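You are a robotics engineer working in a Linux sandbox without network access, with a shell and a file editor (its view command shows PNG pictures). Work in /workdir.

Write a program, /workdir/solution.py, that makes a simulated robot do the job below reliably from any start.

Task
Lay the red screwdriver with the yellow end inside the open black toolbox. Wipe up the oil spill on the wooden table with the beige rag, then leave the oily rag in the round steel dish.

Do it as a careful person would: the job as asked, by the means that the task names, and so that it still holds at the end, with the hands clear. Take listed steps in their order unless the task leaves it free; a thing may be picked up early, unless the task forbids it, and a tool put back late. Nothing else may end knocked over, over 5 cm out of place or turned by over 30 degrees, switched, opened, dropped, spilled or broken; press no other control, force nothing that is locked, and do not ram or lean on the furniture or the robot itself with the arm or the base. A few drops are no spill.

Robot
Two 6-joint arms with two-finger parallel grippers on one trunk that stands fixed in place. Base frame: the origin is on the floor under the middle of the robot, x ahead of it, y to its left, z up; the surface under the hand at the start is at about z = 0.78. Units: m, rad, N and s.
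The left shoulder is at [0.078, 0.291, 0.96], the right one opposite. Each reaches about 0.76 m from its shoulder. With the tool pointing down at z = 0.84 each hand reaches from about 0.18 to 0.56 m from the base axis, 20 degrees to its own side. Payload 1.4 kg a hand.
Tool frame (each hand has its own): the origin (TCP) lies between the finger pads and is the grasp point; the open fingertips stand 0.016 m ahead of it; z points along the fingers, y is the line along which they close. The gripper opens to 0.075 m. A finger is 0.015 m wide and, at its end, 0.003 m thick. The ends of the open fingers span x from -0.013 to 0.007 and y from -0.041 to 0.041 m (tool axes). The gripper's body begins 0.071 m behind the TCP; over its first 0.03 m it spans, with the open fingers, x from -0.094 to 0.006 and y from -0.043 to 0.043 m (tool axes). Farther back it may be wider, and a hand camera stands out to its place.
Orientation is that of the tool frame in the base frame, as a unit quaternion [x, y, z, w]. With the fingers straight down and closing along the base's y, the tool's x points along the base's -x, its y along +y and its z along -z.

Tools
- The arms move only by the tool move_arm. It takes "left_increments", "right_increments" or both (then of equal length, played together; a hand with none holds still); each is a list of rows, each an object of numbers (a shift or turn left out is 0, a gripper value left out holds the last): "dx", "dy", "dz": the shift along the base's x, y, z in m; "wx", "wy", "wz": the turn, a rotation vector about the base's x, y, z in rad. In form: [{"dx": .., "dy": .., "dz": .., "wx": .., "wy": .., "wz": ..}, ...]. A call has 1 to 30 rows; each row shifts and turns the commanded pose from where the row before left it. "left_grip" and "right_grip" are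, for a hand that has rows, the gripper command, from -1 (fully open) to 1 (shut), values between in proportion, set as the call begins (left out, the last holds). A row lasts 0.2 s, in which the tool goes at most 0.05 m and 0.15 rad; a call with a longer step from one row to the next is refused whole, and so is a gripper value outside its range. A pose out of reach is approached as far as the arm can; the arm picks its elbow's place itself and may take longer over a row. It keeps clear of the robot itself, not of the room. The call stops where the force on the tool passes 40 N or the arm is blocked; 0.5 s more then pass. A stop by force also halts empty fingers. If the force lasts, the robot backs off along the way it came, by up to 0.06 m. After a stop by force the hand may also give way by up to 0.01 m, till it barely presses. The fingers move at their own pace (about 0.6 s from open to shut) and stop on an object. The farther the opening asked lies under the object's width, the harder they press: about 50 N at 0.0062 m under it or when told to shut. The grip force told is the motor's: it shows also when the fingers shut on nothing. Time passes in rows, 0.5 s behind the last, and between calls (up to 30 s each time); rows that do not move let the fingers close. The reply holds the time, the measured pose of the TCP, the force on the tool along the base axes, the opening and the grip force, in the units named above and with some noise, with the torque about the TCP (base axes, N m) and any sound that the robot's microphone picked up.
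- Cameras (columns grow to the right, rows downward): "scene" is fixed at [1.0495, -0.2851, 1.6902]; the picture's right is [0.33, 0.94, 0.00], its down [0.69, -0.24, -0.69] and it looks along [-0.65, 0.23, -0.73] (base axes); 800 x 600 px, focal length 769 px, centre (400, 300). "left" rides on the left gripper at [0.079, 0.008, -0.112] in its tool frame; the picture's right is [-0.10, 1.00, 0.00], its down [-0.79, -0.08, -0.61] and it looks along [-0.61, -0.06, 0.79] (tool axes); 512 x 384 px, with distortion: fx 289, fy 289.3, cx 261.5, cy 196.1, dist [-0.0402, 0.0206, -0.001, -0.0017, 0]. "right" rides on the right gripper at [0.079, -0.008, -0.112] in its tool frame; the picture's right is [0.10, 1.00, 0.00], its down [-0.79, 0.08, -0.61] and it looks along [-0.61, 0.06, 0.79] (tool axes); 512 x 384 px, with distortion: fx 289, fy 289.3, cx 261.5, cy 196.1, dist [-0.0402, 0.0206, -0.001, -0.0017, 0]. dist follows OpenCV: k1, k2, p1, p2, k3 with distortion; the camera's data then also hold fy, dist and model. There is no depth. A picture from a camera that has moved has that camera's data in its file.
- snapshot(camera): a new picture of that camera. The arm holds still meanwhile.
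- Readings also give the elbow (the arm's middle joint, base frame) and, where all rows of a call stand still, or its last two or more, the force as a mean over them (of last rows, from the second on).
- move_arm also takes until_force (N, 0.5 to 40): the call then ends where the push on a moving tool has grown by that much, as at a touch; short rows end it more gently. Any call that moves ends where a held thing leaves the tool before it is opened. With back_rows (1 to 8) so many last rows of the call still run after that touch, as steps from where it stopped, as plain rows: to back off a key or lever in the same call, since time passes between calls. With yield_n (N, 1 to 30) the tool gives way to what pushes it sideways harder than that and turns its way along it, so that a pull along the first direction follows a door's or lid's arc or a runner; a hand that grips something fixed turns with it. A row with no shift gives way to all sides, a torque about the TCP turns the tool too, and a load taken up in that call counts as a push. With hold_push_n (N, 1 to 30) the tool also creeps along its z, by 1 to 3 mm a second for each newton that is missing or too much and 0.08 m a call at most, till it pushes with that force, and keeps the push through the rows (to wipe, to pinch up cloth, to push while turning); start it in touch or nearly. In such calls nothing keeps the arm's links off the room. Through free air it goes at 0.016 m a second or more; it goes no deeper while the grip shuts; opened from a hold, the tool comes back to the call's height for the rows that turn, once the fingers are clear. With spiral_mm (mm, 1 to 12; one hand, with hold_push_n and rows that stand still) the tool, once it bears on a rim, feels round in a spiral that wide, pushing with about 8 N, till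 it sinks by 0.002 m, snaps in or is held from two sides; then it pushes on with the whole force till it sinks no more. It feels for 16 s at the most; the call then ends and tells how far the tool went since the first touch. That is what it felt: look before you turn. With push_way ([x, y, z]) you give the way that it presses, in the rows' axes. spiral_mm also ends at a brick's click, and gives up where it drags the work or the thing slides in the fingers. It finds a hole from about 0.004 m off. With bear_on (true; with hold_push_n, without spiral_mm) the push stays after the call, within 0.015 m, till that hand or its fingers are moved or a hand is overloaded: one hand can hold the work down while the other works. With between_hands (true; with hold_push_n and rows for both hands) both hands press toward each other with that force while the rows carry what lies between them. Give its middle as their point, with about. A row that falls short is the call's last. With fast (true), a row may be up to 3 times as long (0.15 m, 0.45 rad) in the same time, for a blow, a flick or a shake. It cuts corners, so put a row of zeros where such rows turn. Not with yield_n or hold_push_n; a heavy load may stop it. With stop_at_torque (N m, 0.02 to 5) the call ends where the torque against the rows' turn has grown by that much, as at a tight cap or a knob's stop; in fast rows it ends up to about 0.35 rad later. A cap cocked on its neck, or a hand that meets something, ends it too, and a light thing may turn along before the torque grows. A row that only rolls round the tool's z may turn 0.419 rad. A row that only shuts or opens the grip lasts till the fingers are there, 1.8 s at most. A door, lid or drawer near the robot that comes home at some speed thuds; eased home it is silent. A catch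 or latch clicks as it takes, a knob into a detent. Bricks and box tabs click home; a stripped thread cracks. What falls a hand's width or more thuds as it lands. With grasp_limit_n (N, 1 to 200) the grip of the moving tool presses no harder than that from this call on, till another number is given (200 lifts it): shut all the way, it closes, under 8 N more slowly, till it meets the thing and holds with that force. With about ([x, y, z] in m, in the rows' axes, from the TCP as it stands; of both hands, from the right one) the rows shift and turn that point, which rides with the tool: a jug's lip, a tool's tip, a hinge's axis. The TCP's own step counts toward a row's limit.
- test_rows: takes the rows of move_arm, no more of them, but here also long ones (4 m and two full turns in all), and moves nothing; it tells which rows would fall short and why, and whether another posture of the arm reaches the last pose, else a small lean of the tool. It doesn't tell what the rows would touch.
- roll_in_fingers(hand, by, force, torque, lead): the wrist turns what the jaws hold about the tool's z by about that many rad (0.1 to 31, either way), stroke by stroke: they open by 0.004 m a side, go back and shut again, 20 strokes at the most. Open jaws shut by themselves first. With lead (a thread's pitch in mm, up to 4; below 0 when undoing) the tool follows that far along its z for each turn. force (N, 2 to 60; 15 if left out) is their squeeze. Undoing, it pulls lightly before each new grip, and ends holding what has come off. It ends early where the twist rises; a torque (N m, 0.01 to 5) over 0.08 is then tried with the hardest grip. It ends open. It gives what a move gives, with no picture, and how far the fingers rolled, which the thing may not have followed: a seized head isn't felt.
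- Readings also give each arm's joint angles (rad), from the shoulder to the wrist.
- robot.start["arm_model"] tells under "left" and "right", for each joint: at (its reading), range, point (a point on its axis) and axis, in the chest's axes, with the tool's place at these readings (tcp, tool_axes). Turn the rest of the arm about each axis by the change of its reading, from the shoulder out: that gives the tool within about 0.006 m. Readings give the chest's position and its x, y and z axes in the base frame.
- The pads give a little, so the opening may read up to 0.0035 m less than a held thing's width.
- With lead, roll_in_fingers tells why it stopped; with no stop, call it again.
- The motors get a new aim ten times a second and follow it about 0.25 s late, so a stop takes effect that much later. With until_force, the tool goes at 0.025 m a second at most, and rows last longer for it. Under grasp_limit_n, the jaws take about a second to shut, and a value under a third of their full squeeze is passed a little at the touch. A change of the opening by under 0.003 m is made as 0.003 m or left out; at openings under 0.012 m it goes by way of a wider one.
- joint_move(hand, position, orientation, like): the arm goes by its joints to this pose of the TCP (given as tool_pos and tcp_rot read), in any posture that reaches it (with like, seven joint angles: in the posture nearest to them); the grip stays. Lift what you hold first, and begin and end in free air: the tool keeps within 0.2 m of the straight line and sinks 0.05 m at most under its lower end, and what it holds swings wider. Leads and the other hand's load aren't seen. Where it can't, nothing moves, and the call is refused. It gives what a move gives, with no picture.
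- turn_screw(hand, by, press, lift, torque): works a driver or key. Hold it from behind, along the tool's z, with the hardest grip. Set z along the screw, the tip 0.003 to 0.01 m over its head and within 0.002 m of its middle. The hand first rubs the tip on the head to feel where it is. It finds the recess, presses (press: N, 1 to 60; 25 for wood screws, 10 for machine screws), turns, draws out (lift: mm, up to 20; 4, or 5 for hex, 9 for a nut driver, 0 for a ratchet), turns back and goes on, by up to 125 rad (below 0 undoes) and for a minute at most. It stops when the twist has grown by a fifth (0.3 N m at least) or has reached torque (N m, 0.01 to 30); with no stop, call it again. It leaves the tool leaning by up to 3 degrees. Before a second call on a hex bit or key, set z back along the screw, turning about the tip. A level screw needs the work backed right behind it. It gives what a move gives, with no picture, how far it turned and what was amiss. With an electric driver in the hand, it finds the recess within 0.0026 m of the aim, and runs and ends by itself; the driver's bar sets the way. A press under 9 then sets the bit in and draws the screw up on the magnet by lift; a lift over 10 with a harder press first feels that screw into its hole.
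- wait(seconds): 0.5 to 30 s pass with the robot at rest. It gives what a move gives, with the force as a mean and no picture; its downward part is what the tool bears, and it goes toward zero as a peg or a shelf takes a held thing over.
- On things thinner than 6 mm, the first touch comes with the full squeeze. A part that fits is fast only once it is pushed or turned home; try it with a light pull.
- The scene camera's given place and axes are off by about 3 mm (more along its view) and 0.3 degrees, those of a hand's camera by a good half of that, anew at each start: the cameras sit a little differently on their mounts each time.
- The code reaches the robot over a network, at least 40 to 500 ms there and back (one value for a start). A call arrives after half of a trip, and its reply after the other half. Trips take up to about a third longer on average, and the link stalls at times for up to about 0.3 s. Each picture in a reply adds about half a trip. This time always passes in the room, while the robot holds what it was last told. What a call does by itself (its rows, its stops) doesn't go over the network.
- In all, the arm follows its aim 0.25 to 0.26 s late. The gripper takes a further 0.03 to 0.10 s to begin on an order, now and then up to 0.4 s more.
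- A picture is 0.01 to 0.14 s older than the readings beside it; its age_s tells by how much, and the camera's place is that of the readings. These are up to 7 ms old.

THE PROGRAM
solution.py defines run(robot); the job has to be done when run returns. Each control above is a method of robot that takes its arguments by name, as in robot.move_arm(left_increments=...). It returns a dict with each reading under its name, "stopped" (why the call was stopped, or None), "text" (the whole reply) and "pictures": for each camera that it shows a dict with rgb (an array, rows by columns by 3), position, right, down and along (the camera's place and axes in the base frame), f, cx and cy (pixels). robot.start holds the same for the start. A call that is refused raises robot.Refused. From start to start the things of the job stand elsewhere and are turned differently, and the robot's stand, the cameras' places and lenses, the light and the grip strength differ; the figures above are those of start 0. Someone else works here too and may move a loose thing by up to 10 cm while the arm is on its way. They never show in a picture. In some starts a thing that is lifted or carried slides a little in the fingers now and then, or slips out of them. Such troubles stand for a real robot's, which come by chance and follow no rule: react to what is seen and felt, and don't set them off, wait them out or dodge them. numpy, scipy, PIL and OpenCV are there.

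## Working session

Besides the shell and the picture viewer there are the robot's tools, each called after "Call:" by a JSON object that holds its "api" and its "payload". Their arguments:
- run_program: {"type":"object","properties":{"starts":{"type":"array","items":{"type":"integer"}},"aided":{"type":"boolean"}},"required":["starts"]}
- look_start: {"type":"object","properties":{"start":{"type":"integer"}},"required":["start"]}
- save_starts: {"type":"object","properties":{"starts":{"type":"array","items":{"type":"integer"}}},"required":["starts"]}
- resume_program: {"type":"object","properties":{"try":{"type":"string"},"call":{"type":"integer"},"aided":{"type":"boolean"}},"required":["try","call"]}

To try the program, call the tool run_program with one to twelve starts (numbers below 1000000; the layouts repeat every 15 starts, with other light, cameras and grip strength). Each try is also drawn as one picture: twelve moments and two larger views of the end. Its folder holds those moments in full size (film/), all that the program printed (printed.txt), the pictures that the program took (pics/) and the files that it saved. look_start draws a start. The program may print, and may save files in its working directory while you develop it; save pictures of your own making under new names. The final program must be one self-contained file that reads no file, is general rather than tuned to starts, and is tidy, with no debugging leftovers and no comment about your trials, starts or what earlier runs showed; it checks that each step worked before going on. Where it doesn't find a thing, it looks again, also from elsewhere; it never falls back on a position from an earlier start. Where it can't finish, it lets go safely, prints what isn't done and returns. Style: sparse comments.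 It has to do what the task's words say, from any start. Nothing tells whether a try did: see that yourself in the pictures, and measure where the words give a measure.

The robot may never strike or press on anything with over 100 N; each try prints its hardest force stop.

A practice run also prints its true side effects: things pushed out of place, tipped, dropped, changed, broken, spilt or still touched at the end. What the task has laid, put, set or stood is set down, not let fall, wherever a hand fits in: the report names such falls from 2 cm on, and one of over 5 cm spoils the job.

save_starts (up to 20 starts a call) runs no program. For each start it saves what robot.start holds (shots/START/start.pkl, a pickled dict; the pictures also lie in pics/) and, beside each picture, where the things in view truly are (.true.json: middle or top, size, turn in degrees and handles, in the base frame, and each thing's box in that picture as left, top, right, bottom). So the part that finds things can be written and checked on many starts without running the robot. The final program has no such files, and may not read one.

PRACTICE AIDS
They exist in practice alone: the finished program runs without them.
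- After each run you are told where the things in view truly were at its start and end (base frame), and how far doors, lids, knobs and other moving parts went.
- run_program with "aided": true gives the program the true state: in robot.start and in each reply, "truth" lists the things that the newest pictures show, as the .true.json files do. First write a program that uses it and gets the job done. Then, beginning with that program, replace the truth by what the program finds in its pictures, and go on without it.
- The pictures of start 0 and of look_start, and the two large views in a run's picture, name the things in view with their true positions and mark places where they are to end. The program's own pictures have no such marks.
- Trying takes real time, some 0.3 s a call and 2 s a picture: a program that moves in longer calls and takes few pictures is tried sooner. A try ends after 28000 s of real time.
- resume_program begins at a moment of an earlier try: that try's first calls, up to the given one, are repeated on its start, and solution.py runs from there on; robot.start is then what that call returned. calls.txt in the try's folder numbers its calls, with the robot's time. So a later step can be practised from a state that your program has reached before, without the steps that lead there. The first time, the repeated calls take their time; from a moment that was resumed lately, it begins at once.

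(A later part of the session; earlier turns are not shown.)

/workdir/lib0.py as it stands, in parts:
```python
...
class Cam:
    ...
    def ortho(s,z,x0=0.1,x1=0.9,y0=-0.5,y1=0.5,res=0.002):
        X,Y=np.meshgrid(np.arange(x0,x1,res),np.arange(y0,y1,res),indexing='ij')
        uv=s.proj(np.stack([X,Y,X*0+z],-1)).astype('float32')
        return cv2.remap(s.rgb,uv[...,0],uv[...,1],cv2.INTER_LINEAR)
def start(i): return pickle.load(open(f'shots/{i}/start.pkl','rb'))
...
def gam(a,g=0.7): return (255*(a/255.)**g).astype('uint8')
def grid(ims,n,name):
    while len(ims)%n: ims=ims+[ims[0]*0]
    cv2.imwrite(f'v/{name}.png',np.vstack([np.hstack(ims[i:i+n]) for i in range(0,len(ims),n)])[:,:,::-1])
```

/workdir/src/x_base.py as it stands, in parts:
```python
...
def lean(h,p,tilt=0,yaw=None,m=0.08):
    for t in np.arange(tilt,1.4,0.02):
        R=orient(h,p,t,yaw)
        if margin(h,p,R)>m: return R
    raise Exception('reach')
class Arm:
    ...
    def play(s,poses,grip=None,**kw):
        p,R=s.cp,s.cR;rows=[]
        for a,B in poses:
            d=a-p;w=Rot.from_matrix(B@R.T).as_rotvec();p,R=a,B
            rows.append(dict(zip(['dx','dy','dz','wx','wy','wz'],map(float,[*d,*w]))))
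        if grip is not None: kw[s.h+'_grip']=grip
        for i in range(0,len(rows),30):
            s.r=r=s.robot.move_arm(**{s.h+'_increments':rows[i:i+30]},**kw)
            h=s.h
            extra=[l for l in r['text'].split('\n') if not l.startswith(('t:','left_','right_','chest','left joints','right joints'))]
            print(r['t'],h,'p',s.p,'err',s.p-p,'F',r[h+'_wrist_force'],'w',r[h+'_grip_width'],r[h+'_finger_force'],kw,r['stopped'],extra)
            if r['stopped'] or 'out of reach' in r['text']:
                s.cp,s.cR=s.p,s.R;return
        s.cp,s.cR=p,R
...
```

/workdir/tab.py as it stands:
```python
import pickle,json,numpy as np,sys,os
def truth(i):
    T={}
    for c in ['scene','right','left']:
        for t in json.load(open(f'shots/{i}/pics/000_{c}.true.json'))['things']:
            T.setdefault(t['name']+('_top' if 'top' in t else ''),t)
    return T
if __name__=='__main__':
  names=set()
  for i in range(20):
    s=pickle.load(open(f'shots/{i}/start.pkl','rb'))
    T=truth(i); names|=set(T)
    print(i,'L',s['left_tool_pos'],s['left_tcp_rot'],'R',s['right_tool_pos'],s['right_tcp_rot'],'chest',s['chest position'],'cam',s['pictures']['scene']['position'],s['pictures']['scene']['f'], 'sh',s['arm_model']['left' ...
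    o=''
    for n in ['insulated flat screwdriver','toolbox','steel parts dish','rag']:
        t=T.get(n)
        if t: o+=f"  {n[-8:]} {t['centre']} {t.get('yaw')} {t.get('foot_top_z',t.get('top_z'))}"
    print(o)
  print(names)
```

View /workdir/v/a.png

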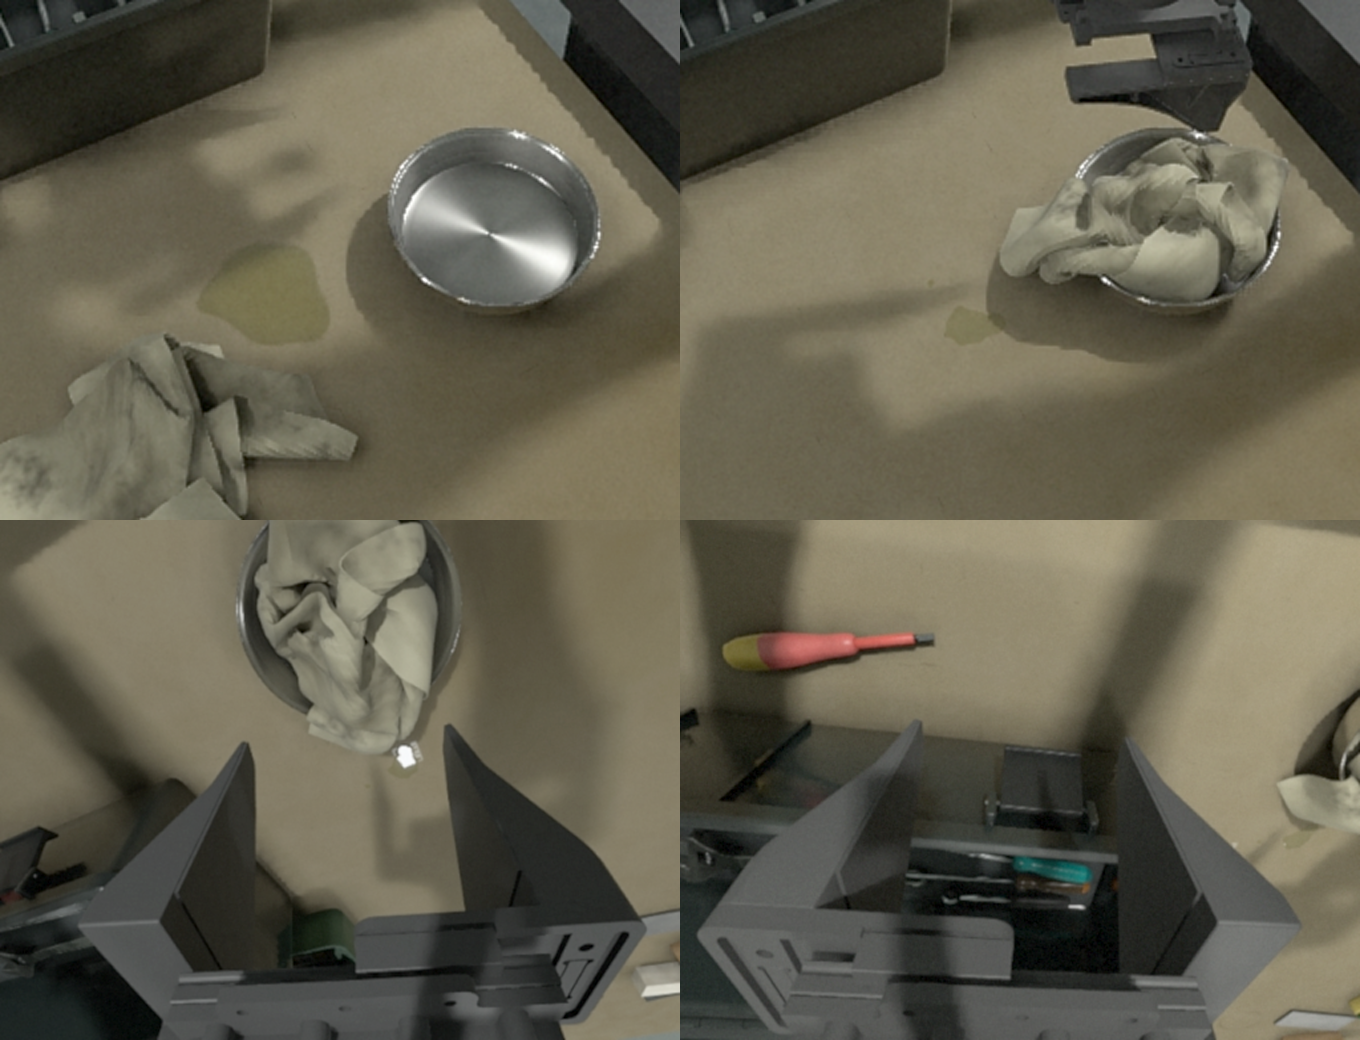

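Call:
{"api": "save_starts", "payload": {"starts": [20,21,22,23,24,25,26,27,28,29,30,31,32,33,34,35,36,37,38,39]}}

```text
shots/20: start.pkl, pics/000_scene.true.json, pics/000_right.true.json, pics/000_left.true.json
shots/21: start.pkl, pics/000_scene.true.json, pics/000_right.true.json, pics/000_left.true.json
shots/22: start.pkl, pics/000_scene.true.json, pics/000_right.true.json, pics/000_left.true.json
shots/23: start.pkl, pics/000_scene.true.json, pics/000_right.true.json, pics/000_left.true.json
shots/24: start.pkl, pics/000_scene.true.json, pics/000_right.true.json, pics/000_left.true.json
shots/25: start.pkl, pics/000_scene.true.json, pics/000_right.true.json, pics/000_left.true.json
shots/26: start.pkl, pics/000_scene.true.json, pics/000_right.true.json, pics/000_left.true.json
shots/27: start.pkl, pics/000_scene.true.json, pics/000_right.true.json, pics/000_left.true.json
shots/28: start.pkl, pics/000_scene.true.json, pics/000_right.true.json, pics/000_left.true.json
shots/29: start.pkl, pics/000_scene.true.json, pics/000_right.true.json, pics/000_left.true.json
shots/30: start.pkl, pics/000_scene.true.json, pics/000_right.true.json, pics/000_left.true.json
shots/31: start.pkl, pics/000_scene.true.json, pics/000_right.true.json, pics/000_left.true.json
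shots/32: start.pkl, pics/000_scene.true.json, pics/000_right.true.json, pics/000_left.true.json
shots/33: start.pkl, pics/000_scene.true.json, pics/000_right.true.json, pics/000_left.true.json
shots/34: start.pkl, pics/000_scene.true.json, pics/000_right.true.json, pics/000_left.true.json
shots/35: start.pkl, pics/000_scene.true.json, pics/000_right.true.json, pics/000_left.true.json
shots/36: start.pkl, pics/000_scene.true.json, pics/000_right.true.json, pics/000_left.true.json
shots/37: start.pkl, pics/000_scene.true.json, pics/000_right.true.json, pics/000_left.true.json
shots/38: start.pkl, pics/000_scene.true.json, pics/000_right.true.json, pics/000_left.true.json
shots/39: start.pkl, pics/000_scene.true.json, pics/000_right.true.json, pics/000_left.true.json
```

Call:
{"api": "save_starts", "payload": {"starts": [40,41,42,43,44,45,46,47,48,49,50,51,52,53,54,55,56,57,58,59]}}

```text
shots/40: start.pkl, pics/000_scene.true.json, pics/000_right.true.json, pics/000_left.true.json
shots/41: start.pkl, pics/000_scene.true.json, pics/000_right.true.json, pics/000_left.true.json
shots/42: start.pkl, pics/000_scene.true.json, pics/000_right.true.json, pics/000_left.true.json
shots/43: start.pkl, pics/000_scene.true.json, pics/000_right.true.json, pics/000_left.true.json
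shots/44: start.pkl, pics/000_scene.true.json, pics/000_right.true.json, pics/000_left.true.json
shots/45: start.pkl, pics/000_scene.true.json, pics/000_right.true.json, pics/000_left.true.json
shots/46: start.pkl, pics/000_scene.true.json, pics/000_right.true.json, pics/000_left.true.json
shots/47: start.pkl, pics/000_scene.true.json, pics/000_right.true.json, pics/000_left.true.json
shots/48: start.pkl, pics/000_scene.true.json, pics/000_right.true.json, pics/000_left.true.json
shots/49: start.pkl, pics/000_scene.true.json, pics/000_right.true.json, pics/000_left.true.json
shots/50: start.pkl, pics/000_scene.true.json, pics/000_right.true.json, pics/000_left.true.json
shots/51: start.pkl, pics/000_scene.true.json, pics/000_right.true.json, pics/000_left.true.json
shots/52: start.pkl, pics/000_scene.true.json, pics/000_right.true.json, pics/000_left.true.json
shots/53: start.pkl, pics/000_scene.true.json, pics/000_right.true.json, pics/000_left.true.json
shots/54: start.pkl, pics/000_scene.true.json, pics/000_right.true.json, pics/000_left.true.json
shots/55: start.pkl, pics/000_scene.true.json, pics/000_right.true.json, pics/000_left.true.json
shots/56: start.pkl, pics/000_scene.true.json, pics/000_right.true.json, pics/000_left.true.json
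shots/57: start.pkl, pics/000_scene.true.json, pics/000_right.true.json, pics/000_left.true.json
shots/58: start.pkl, pics/000_scene.true.json, pics/000_right.true.json, pics/000_left.true.json
shots/59: start.pkl, pics/000_scene.true.json, pics/000_right.true.json, pics/000_left.true.json
```

Call:
{"api": "save_starts", "payload": {"starts": [60,61,62,63,64,65,66,67,68,69,70,71,72,73,74,75,76,77,78,79]}}

```text
shots/60: start.pkl, pics/000_scene.true.json, pics/000_right.true.json, pics/000_left.true.json
shots/61: start.pkl, pics/000_scene.true.json, pics/000_right.true.json, pics/000_left.true.json
shots/62: start.pkl, pics/000_scene.true.json, pics/000_right.true.json, pics/000_left.true.json
shots/63: start.pkl, pics/000_scene.true.json, pics/000_right.true.json, pics/000_left.true.json
shots/64: start.pkl, pics/000_scene.true.json, pics/000_right.true.json, pics/000_left.true.json
shots/65: start.pkl, pics/000_scene.true.json, pics/000_right.true.json, pics/000_left.true.json
shots/66: start.pkl, pics/000_scene.true.json, pics/000_right.true.json, pics/000_left.true.json
shots/67: start.pkl, pics/000_scene.true.json, pics/000_right.true.json, pics/000_left.true.json
shots/68: start.pkl, pics/000_scene.true.json, pics/000_right.true.json, pics/000_left.true.json
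shots/69: start.pkl, pics/000_scene.true.json, pics/000_right.true.json, pics/000_left.true.json
shots/70: start.pkl, pics/000_scene.true.json, pics/000_right.true.json, pics/000_left.true.json
shots/71: start.pkl, pics/000_scene.true.json, pics/000_right.true.json, pics/000_left.true.json
shots/72: start.pkl, pics/000_scene.true.json, pics/000_right.true.json, pics/000_left.true.json
shots/73: start.pkl, pics/000_scene.true.json, pics/000_right.true.json, pics/000_left.true.json
shots/74: start.pkl, pics/000_scene.true.json, pics/000_right.true.json, pics/000_left.true.json
shots/75: start.pkl, pics/000_scene.true.json, pics/000_right.true.json, pics/000_left.true.json
shots/76: start.pkl, pics/000_scene.true.json, pics/000_right.true.json, pics/000_left.true.json
shots/77: start.pkl, pics/000_scene.true.json, pics/000_right.true.json, pics/000_left.true.json
shots/78: start.pkl, pics/000_scene.true.json, pics/000_right.true.json, pics/000_left.true.json
shots/79: start.pkl, pics/000_scene.true.json, pics/000_right.true.json, pics/000_left.true.json
```

Call:
{"api": "save_starts", "payload": {"starts": [80,81,82,83,84,85,86,87,88,89,90,91,92,93,94,95,96,97,98,99]}}

```text
shots/80: start.pkl, pics/000_scene.true.json, pics/000_right.true.json, pics/000_left.true.json
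shots/81: start.pkl, pics/000_scene.true.json, pics/000_right.true.json, pics/000_left.true.json
shots/82: start.pkl, pics/000_scene.true.json, pics/000_right.true.json, pics/000_left.true.json
shots/83: start.pkl, pics/000_scene.true.json, pics/000_right.true.json, pics/000_left.true.json
shots/84: start.pkl, pics/000_scene.true.json, pics/000_right.true.json, pics/000_left.true.json
shots/85: start.pkl, pics/000_scene.true.json, pics/000_right.true.json, pics/000_left.true.json
shots/86: start.pkl, pics/000_scene.true.json, pics/000_right.true.json, pics/000_left.true.json
shots/87: start.pkl, pics/000_scene.true.json, pics/000_right.true.json, pics/000_left.true.json
shots/88: start.pkl, pics/000_scene.true.json, pics/000_right.true.json, pics/000_left.true.json
shots/89: start.pkl, pics/000_scene.true.json, pics/000_right.true.json, pics/000_left.true.json
shots/90: start.pkl, pics/000_scene.true.json, pics/000_right.true.json, pics/000_left.true.json
shots/91: start.pkl, pics/000_scene.true.json, pics/000_right.true.json, pics/000_left.true.json
shots/92: start.pkl, pics/000_scene.true.json, pics/000_right.true.json, pics/000_left.true.json
shots/93: start.pkl, pics/000_scene.true.json, pics/000_right.true.json, pics/000_left.true.json
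shots/94: start.pkl, pics/000_scene.true.json, pics/000_right.true.json, pics/000_left.true.json
shots/95: start.pkl, pics/000_scene.true.json, pics/000_right.true.json, pics/000_left.true.json
shots/96: start.pkl, pics/000_scene.true.json, pics/000_right.true.json, pics/000_left.true.json
shots/97: start.pkl, pics/000_scene.true.json, pics/000_right.true.json, pics/000_left.true.json
shots/98: start.pkl, pics/000_scene.true.json, pics/000_right.true.json, pics/000_left.true.json
shots/99: start.pkl, pics/000_scene.true.json, pics/000_right.true.json, pics/000_left.true.json
```

```bash
cd /workdir; python3 -c "
from lib0 import *
from tab import truth
ims=[]
for i in range(20,84):
    s=start(i)
    a=cv2.resize(gam(s['pictures']['scene']['rgb']),(200,150),interpolation=cv2.INTER_AREA);cv2.putText(a,str(i),(3,14),0,.5,(255,255,0),1);ims.append(a)
grid(ims,8,'a')
for i in range(100):
    s=start(i)
    if s['left_tcp_rot'][1]<.99 or s['right_tcp_rot'][1]<.99 or abs(s['right_tool_pos'][1]+.13)>.1 or abs(s['left_tool_pos'][1]-.16)>.1: print(i,i%15,s['left_tool_pos'],s['right_tool_pos'])
    T=truth(i);T0=truth(i%15)
    for n in ['insulated flat screwdriver','steel parts dish','rag','toolbox']:
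        if n in T and n in T0 and (np.abs(np.array(T[n]['centre'])-T0[n]['centre']).max()>.003 or T[n].get('size')!=T0[n].get('size')): print('diff',i,n)
"
```

```text
7 7 [0.24, 0.3131, 0.8734] [0.2407, -0.312, 0.8736]
12 12 [0.2422, 0.3129, 0.876] [0.2495, -0.3131, 0.8805]
13 13 [0.3288, 0.2175, 0.9829] [0.2813, -0.4369, 1.0039]
22 7 [0.2399, 0.3133, 0.8729] [0.2407, -0.3119, 0.8738]
27 12 [0.2421, 0.313, 0.8762] [0.2494, -0.3131, 0.8806]
28 13 [0.2747, 0.1902, 1.0193] [0.2813, -0.4367, 0.9801]
37 7 [0.2401, 0.3132, 0.8731] [0.2409, -0.312, 0.8738]
42 12 [0.242, 0.313, 0.8762] [0.2496, -0.313, 0.8805]
44 14 [0.3052, 0.1322, 0.9834] [0.2757, -0.4433, 0.9799]
52 7 [0.2401, 0.3131, 0.8733] [0.2408, -0.3122, 0.8739]
57 12 [0.2423, 0.313, 0.8762] [0.2493, -0.3132, 0.8805]
59 14 [0.306, 0.1305, 0.9835] [0.2759, -0.4432, 0.98]
67 7 [0.2402, 0.3131, 0.8729] [0.241, -0.3121, 0.8736]
72 12 [0.2419, 0.3131, 0.8761] [0.2495, -0.3131, 0.8805]
74 14 [0.3052, 0.137, 1.0152] [0.2758, -0.4435, 0.9802]
76 1 [0.3341, 0.2601, 0.9825] [0.2635, -0.0732, 1.0194]
82 7 [0.24, 0.3134, 0.8731] [0.241, -0.312, 0.8736]
87 12 [0.2421, 0.3131, 0.8761] [0.2494, -0.313, 0.8806]
88 13 [0.3342, 0.2096, 0.9828] [0.2809, -0.4369, 0.9805]
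97 7 [0.24, 0.3132, 0.8731] [0.241, -0.3121, 0.8739]
99 9 [0.3544, 0.2652, 0.9827] [0.2651, -0.066, 0.9826]
```

View /workdir/v/a.png

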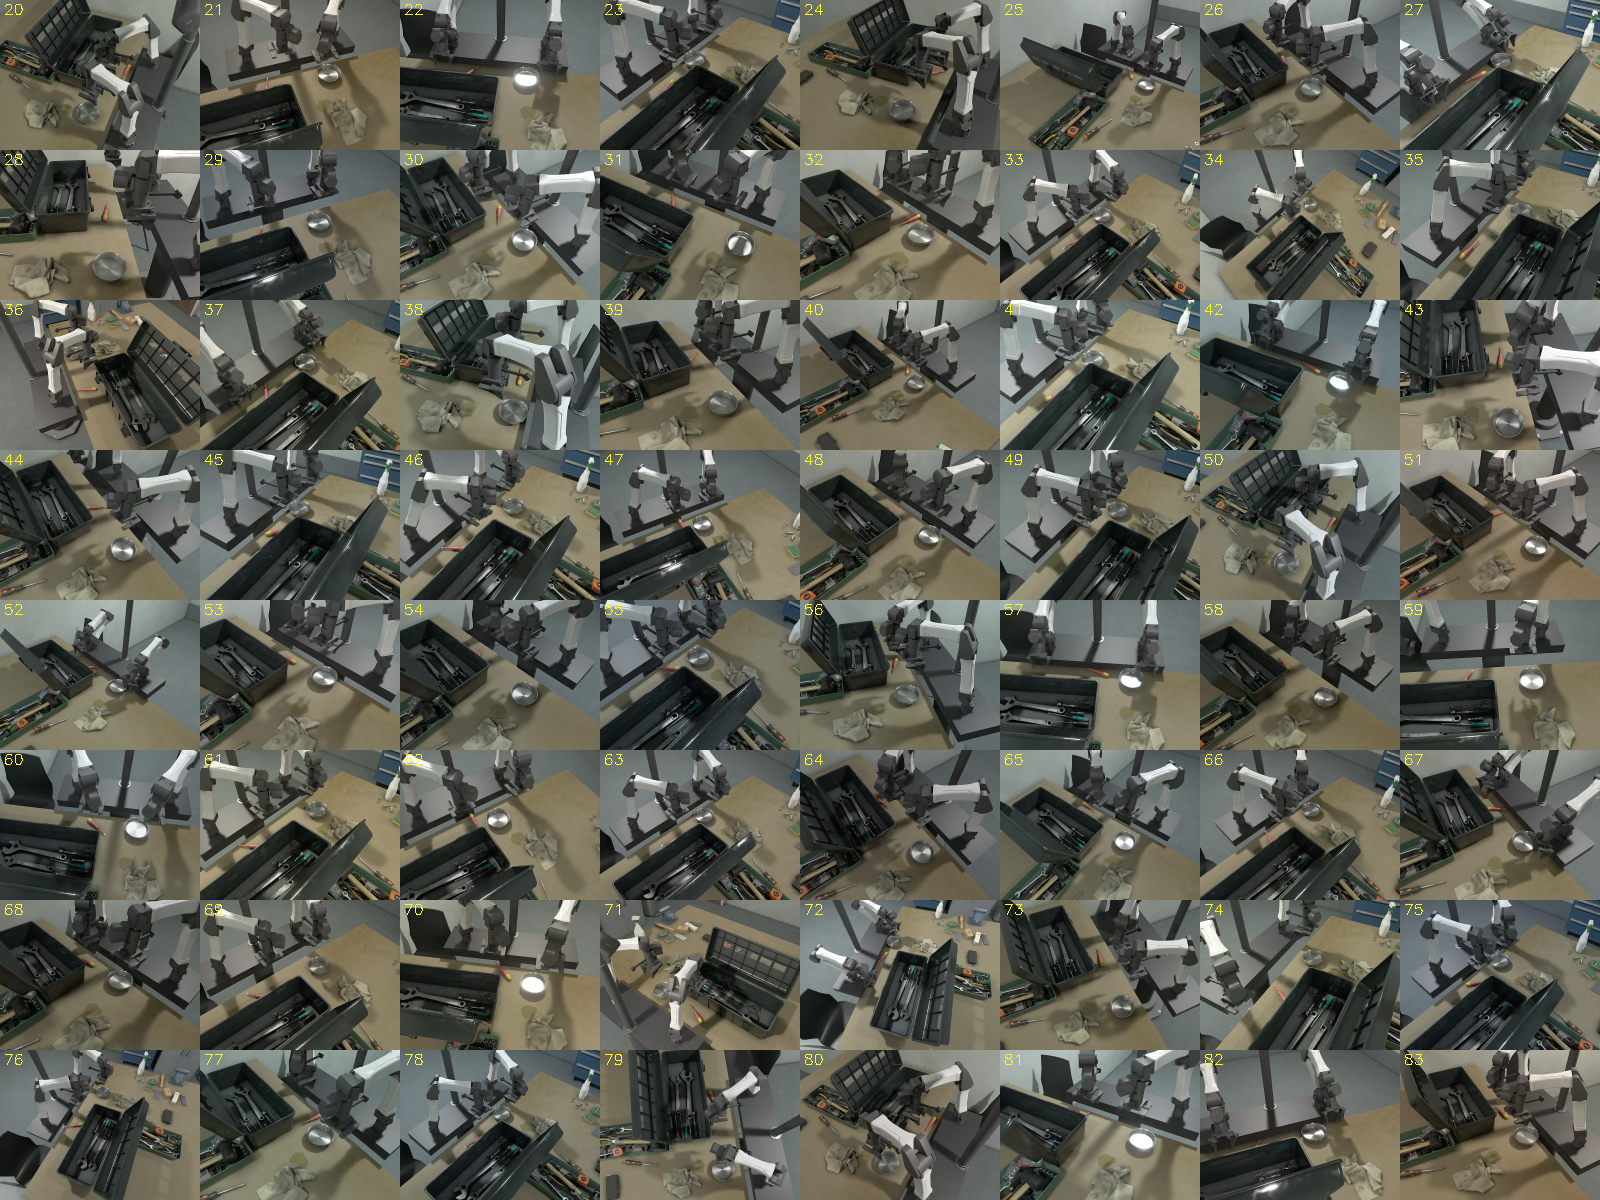

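```bash
cd /workdir; cat > o2.py <<'E'
from lib0 import *
from tab import truth
S=[start(i)['pictures']['scene'] for i in range(100)]
def boxc(i):
    r=truth(i)['rag']['centre'] if 'rag' in truth(i) else truth(i%15)['rag']['centre']
    return np.array([r[0]-0.091,round((r[1]-0.5835)*100)/100])
ims=[]
for z in [0.93,0.785]:
    A=[]
    for i in range(100):
        c=boxc(i);o=Cam(S[i]).ortho(z,c[0]-.25,c[0]+.2499,c[1]-.4,c[1]+.3999,.001).astype('float32');o[o.sum(2)==0]=np.nan;A.append(o[::,::].astype('float16'))
    m=np.nanmean(np.array(A),0,dtype='float32');m=gam(np.nan_to_num(m),.5).copy()
    for k in range(0,801,50): cv2.line(m,(k,0),(k,499),(0,160,160),1) if k%100==0 else None
    for k in range(50,501,100): cv2.line(m,(0,k),(799,k),(0,160,160),1)
    ims.append(m)
for z in [0.893,0.86,0.91,0.84]:
    A=[]
    for i in range(0,100):
        o=Cam(S[i]).ortho(z,-.2,.2999,-.5,.2999,.001).astype('float32');o[o.sum(2)==0]=np.nan;A.append(o.astype('float16'))
    m=np.nanmean(np.array(A),0,dtype='float32');m=gam(np.nan_to_num(m),.7).copy()
    for k in range(0,801,100): cv2.line(m,(k,0),(k,15),(0,160,160),1)
    for k in range(0,501,100): cv2.line(m,(0,k),(15,k),(0,160,160),1)
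    ims.append(m)
grid(ims,2,'a')
E
python3 o2.py 2>/dev/null
```

```text
(no output)
```

View /workdir/v/a.png

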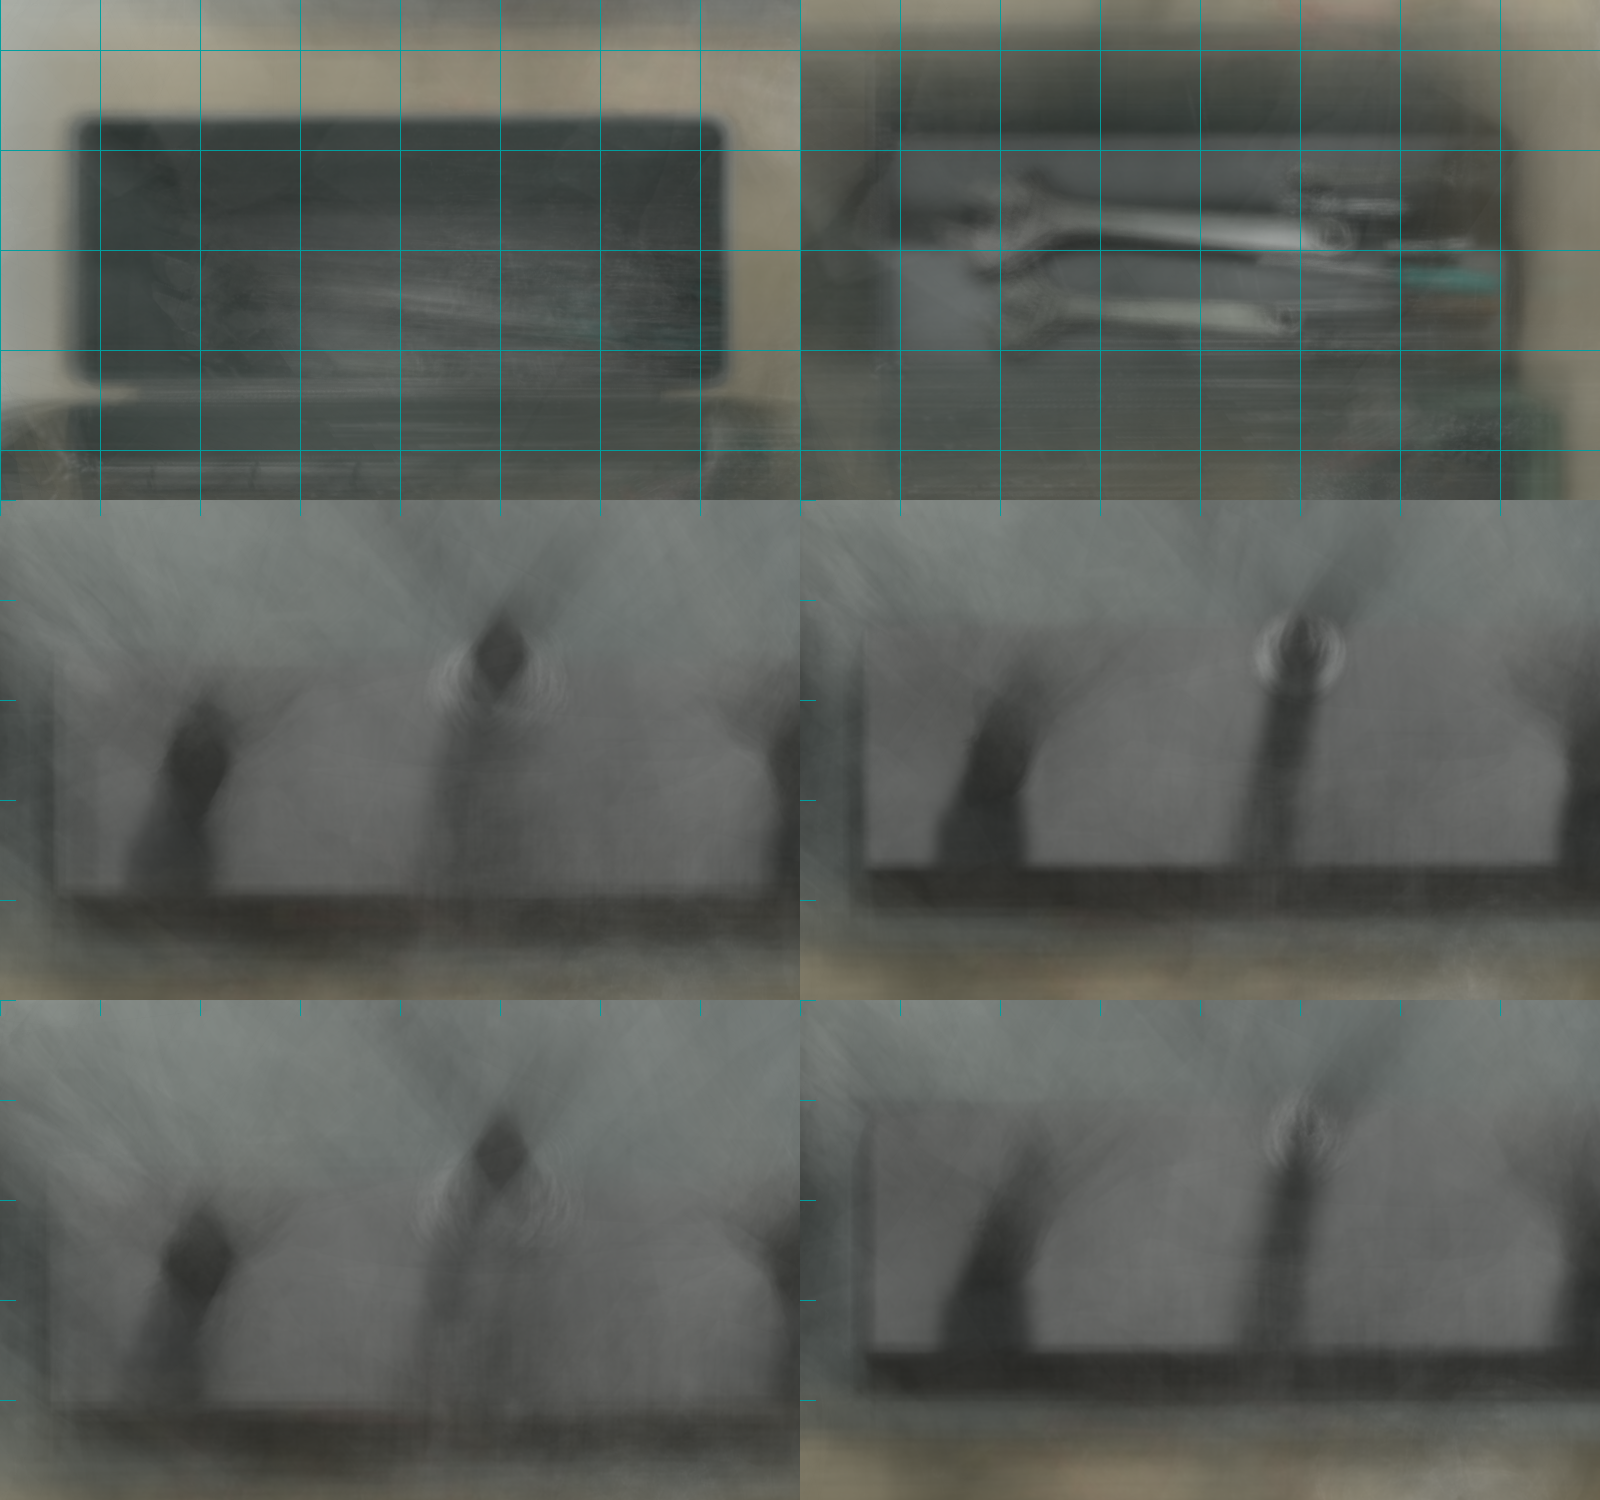

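```bash
cd /workdir; cat > src/x2.py <<'E'
import json
def run(robot):
    T={t['name']+('_top' if 'top' in t else ''):t for t in robot.start['truth']}
    log=[]
    L=Arm(robot,'left');R=Arm(robot,'right')
    def snap(tag,*cs):
        for c in cs:
            r=robot.snapshot(camera=c)
            for t in r['truth']: T[t['name']+('_top' if 'top' in t else '')]=t
            keep=[t for t in r['truth'] if t['name'] in('rag','steel parts dish','insulated flat screwdriver','toolbox')]
            log.append(dict(tag=tag,cam=c,truth=keep,arms={a.h:[a.r[a.h+'_tool_pos'],a.r[a.h+'_tcp_rot'],a.r[a.h+'_grip_width']] for a in (L,R)}))
    def go(A,p,yaw=None,tilt=0,**k): A.go(p,lean(A.h,np.array(p),tilt,yaw),step=0.04,**k)
    go(R,[0.26,-0.28,1.0],0.2,grip=1);go(L,[0.26,0.24,1.0],0,grip=1)
    snap('park','scene','right','left')
    rag=np.array(T['rag']['centre']);dish=np.array(T['steel parts dish']['centre'])
    oil=rag+[-0.116,-0.089,0];box=rag+[-0.091,-0.5835,0]
    go(R,[0.3,-0.36,1.0],1.5);snap('along','right')
    sd=np.array(T['insulated flat screwdriver']['centre'])
    go(R,[sd[0]+0.0,sd[1],0.98],0.2,grip=-0.5);snap('sd','right')
    go(R,[box[0]-0.07,box[1],0.98],1.5,grip=0.3);snap('box+','right')
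    go(R,[box[0]-0.07,box[1],0.98],0);snap('box0','right')
    go(R,[box[0]-0.07,box[1],0.98],-1.5);snap('box-','right')
    go(R,[0.26,-0.28,1.0],0.2,grip=1)
    go(L,[0.40,0.22,0.97],0);snap('far','left')
    go(L,[dish[0]-0.02,dish[1],0.93],0);snap('dish','left')
    go(L,[oil[0]-0.04,oil[1],0.89]);snap('oil','left')
    go(L,[rag[0]-0.07,rag[1],0.90],grip=-1);snap('rag','left','scene')
    json.dump(log,open('log.json','w'))
E
cat src/x_base.py src/x2.py | sed "s/^            print(r\['t'\],h/            if r['stopped'] or extra: print(r['t'],h/" > solution.py
```

```text
(no output)
```

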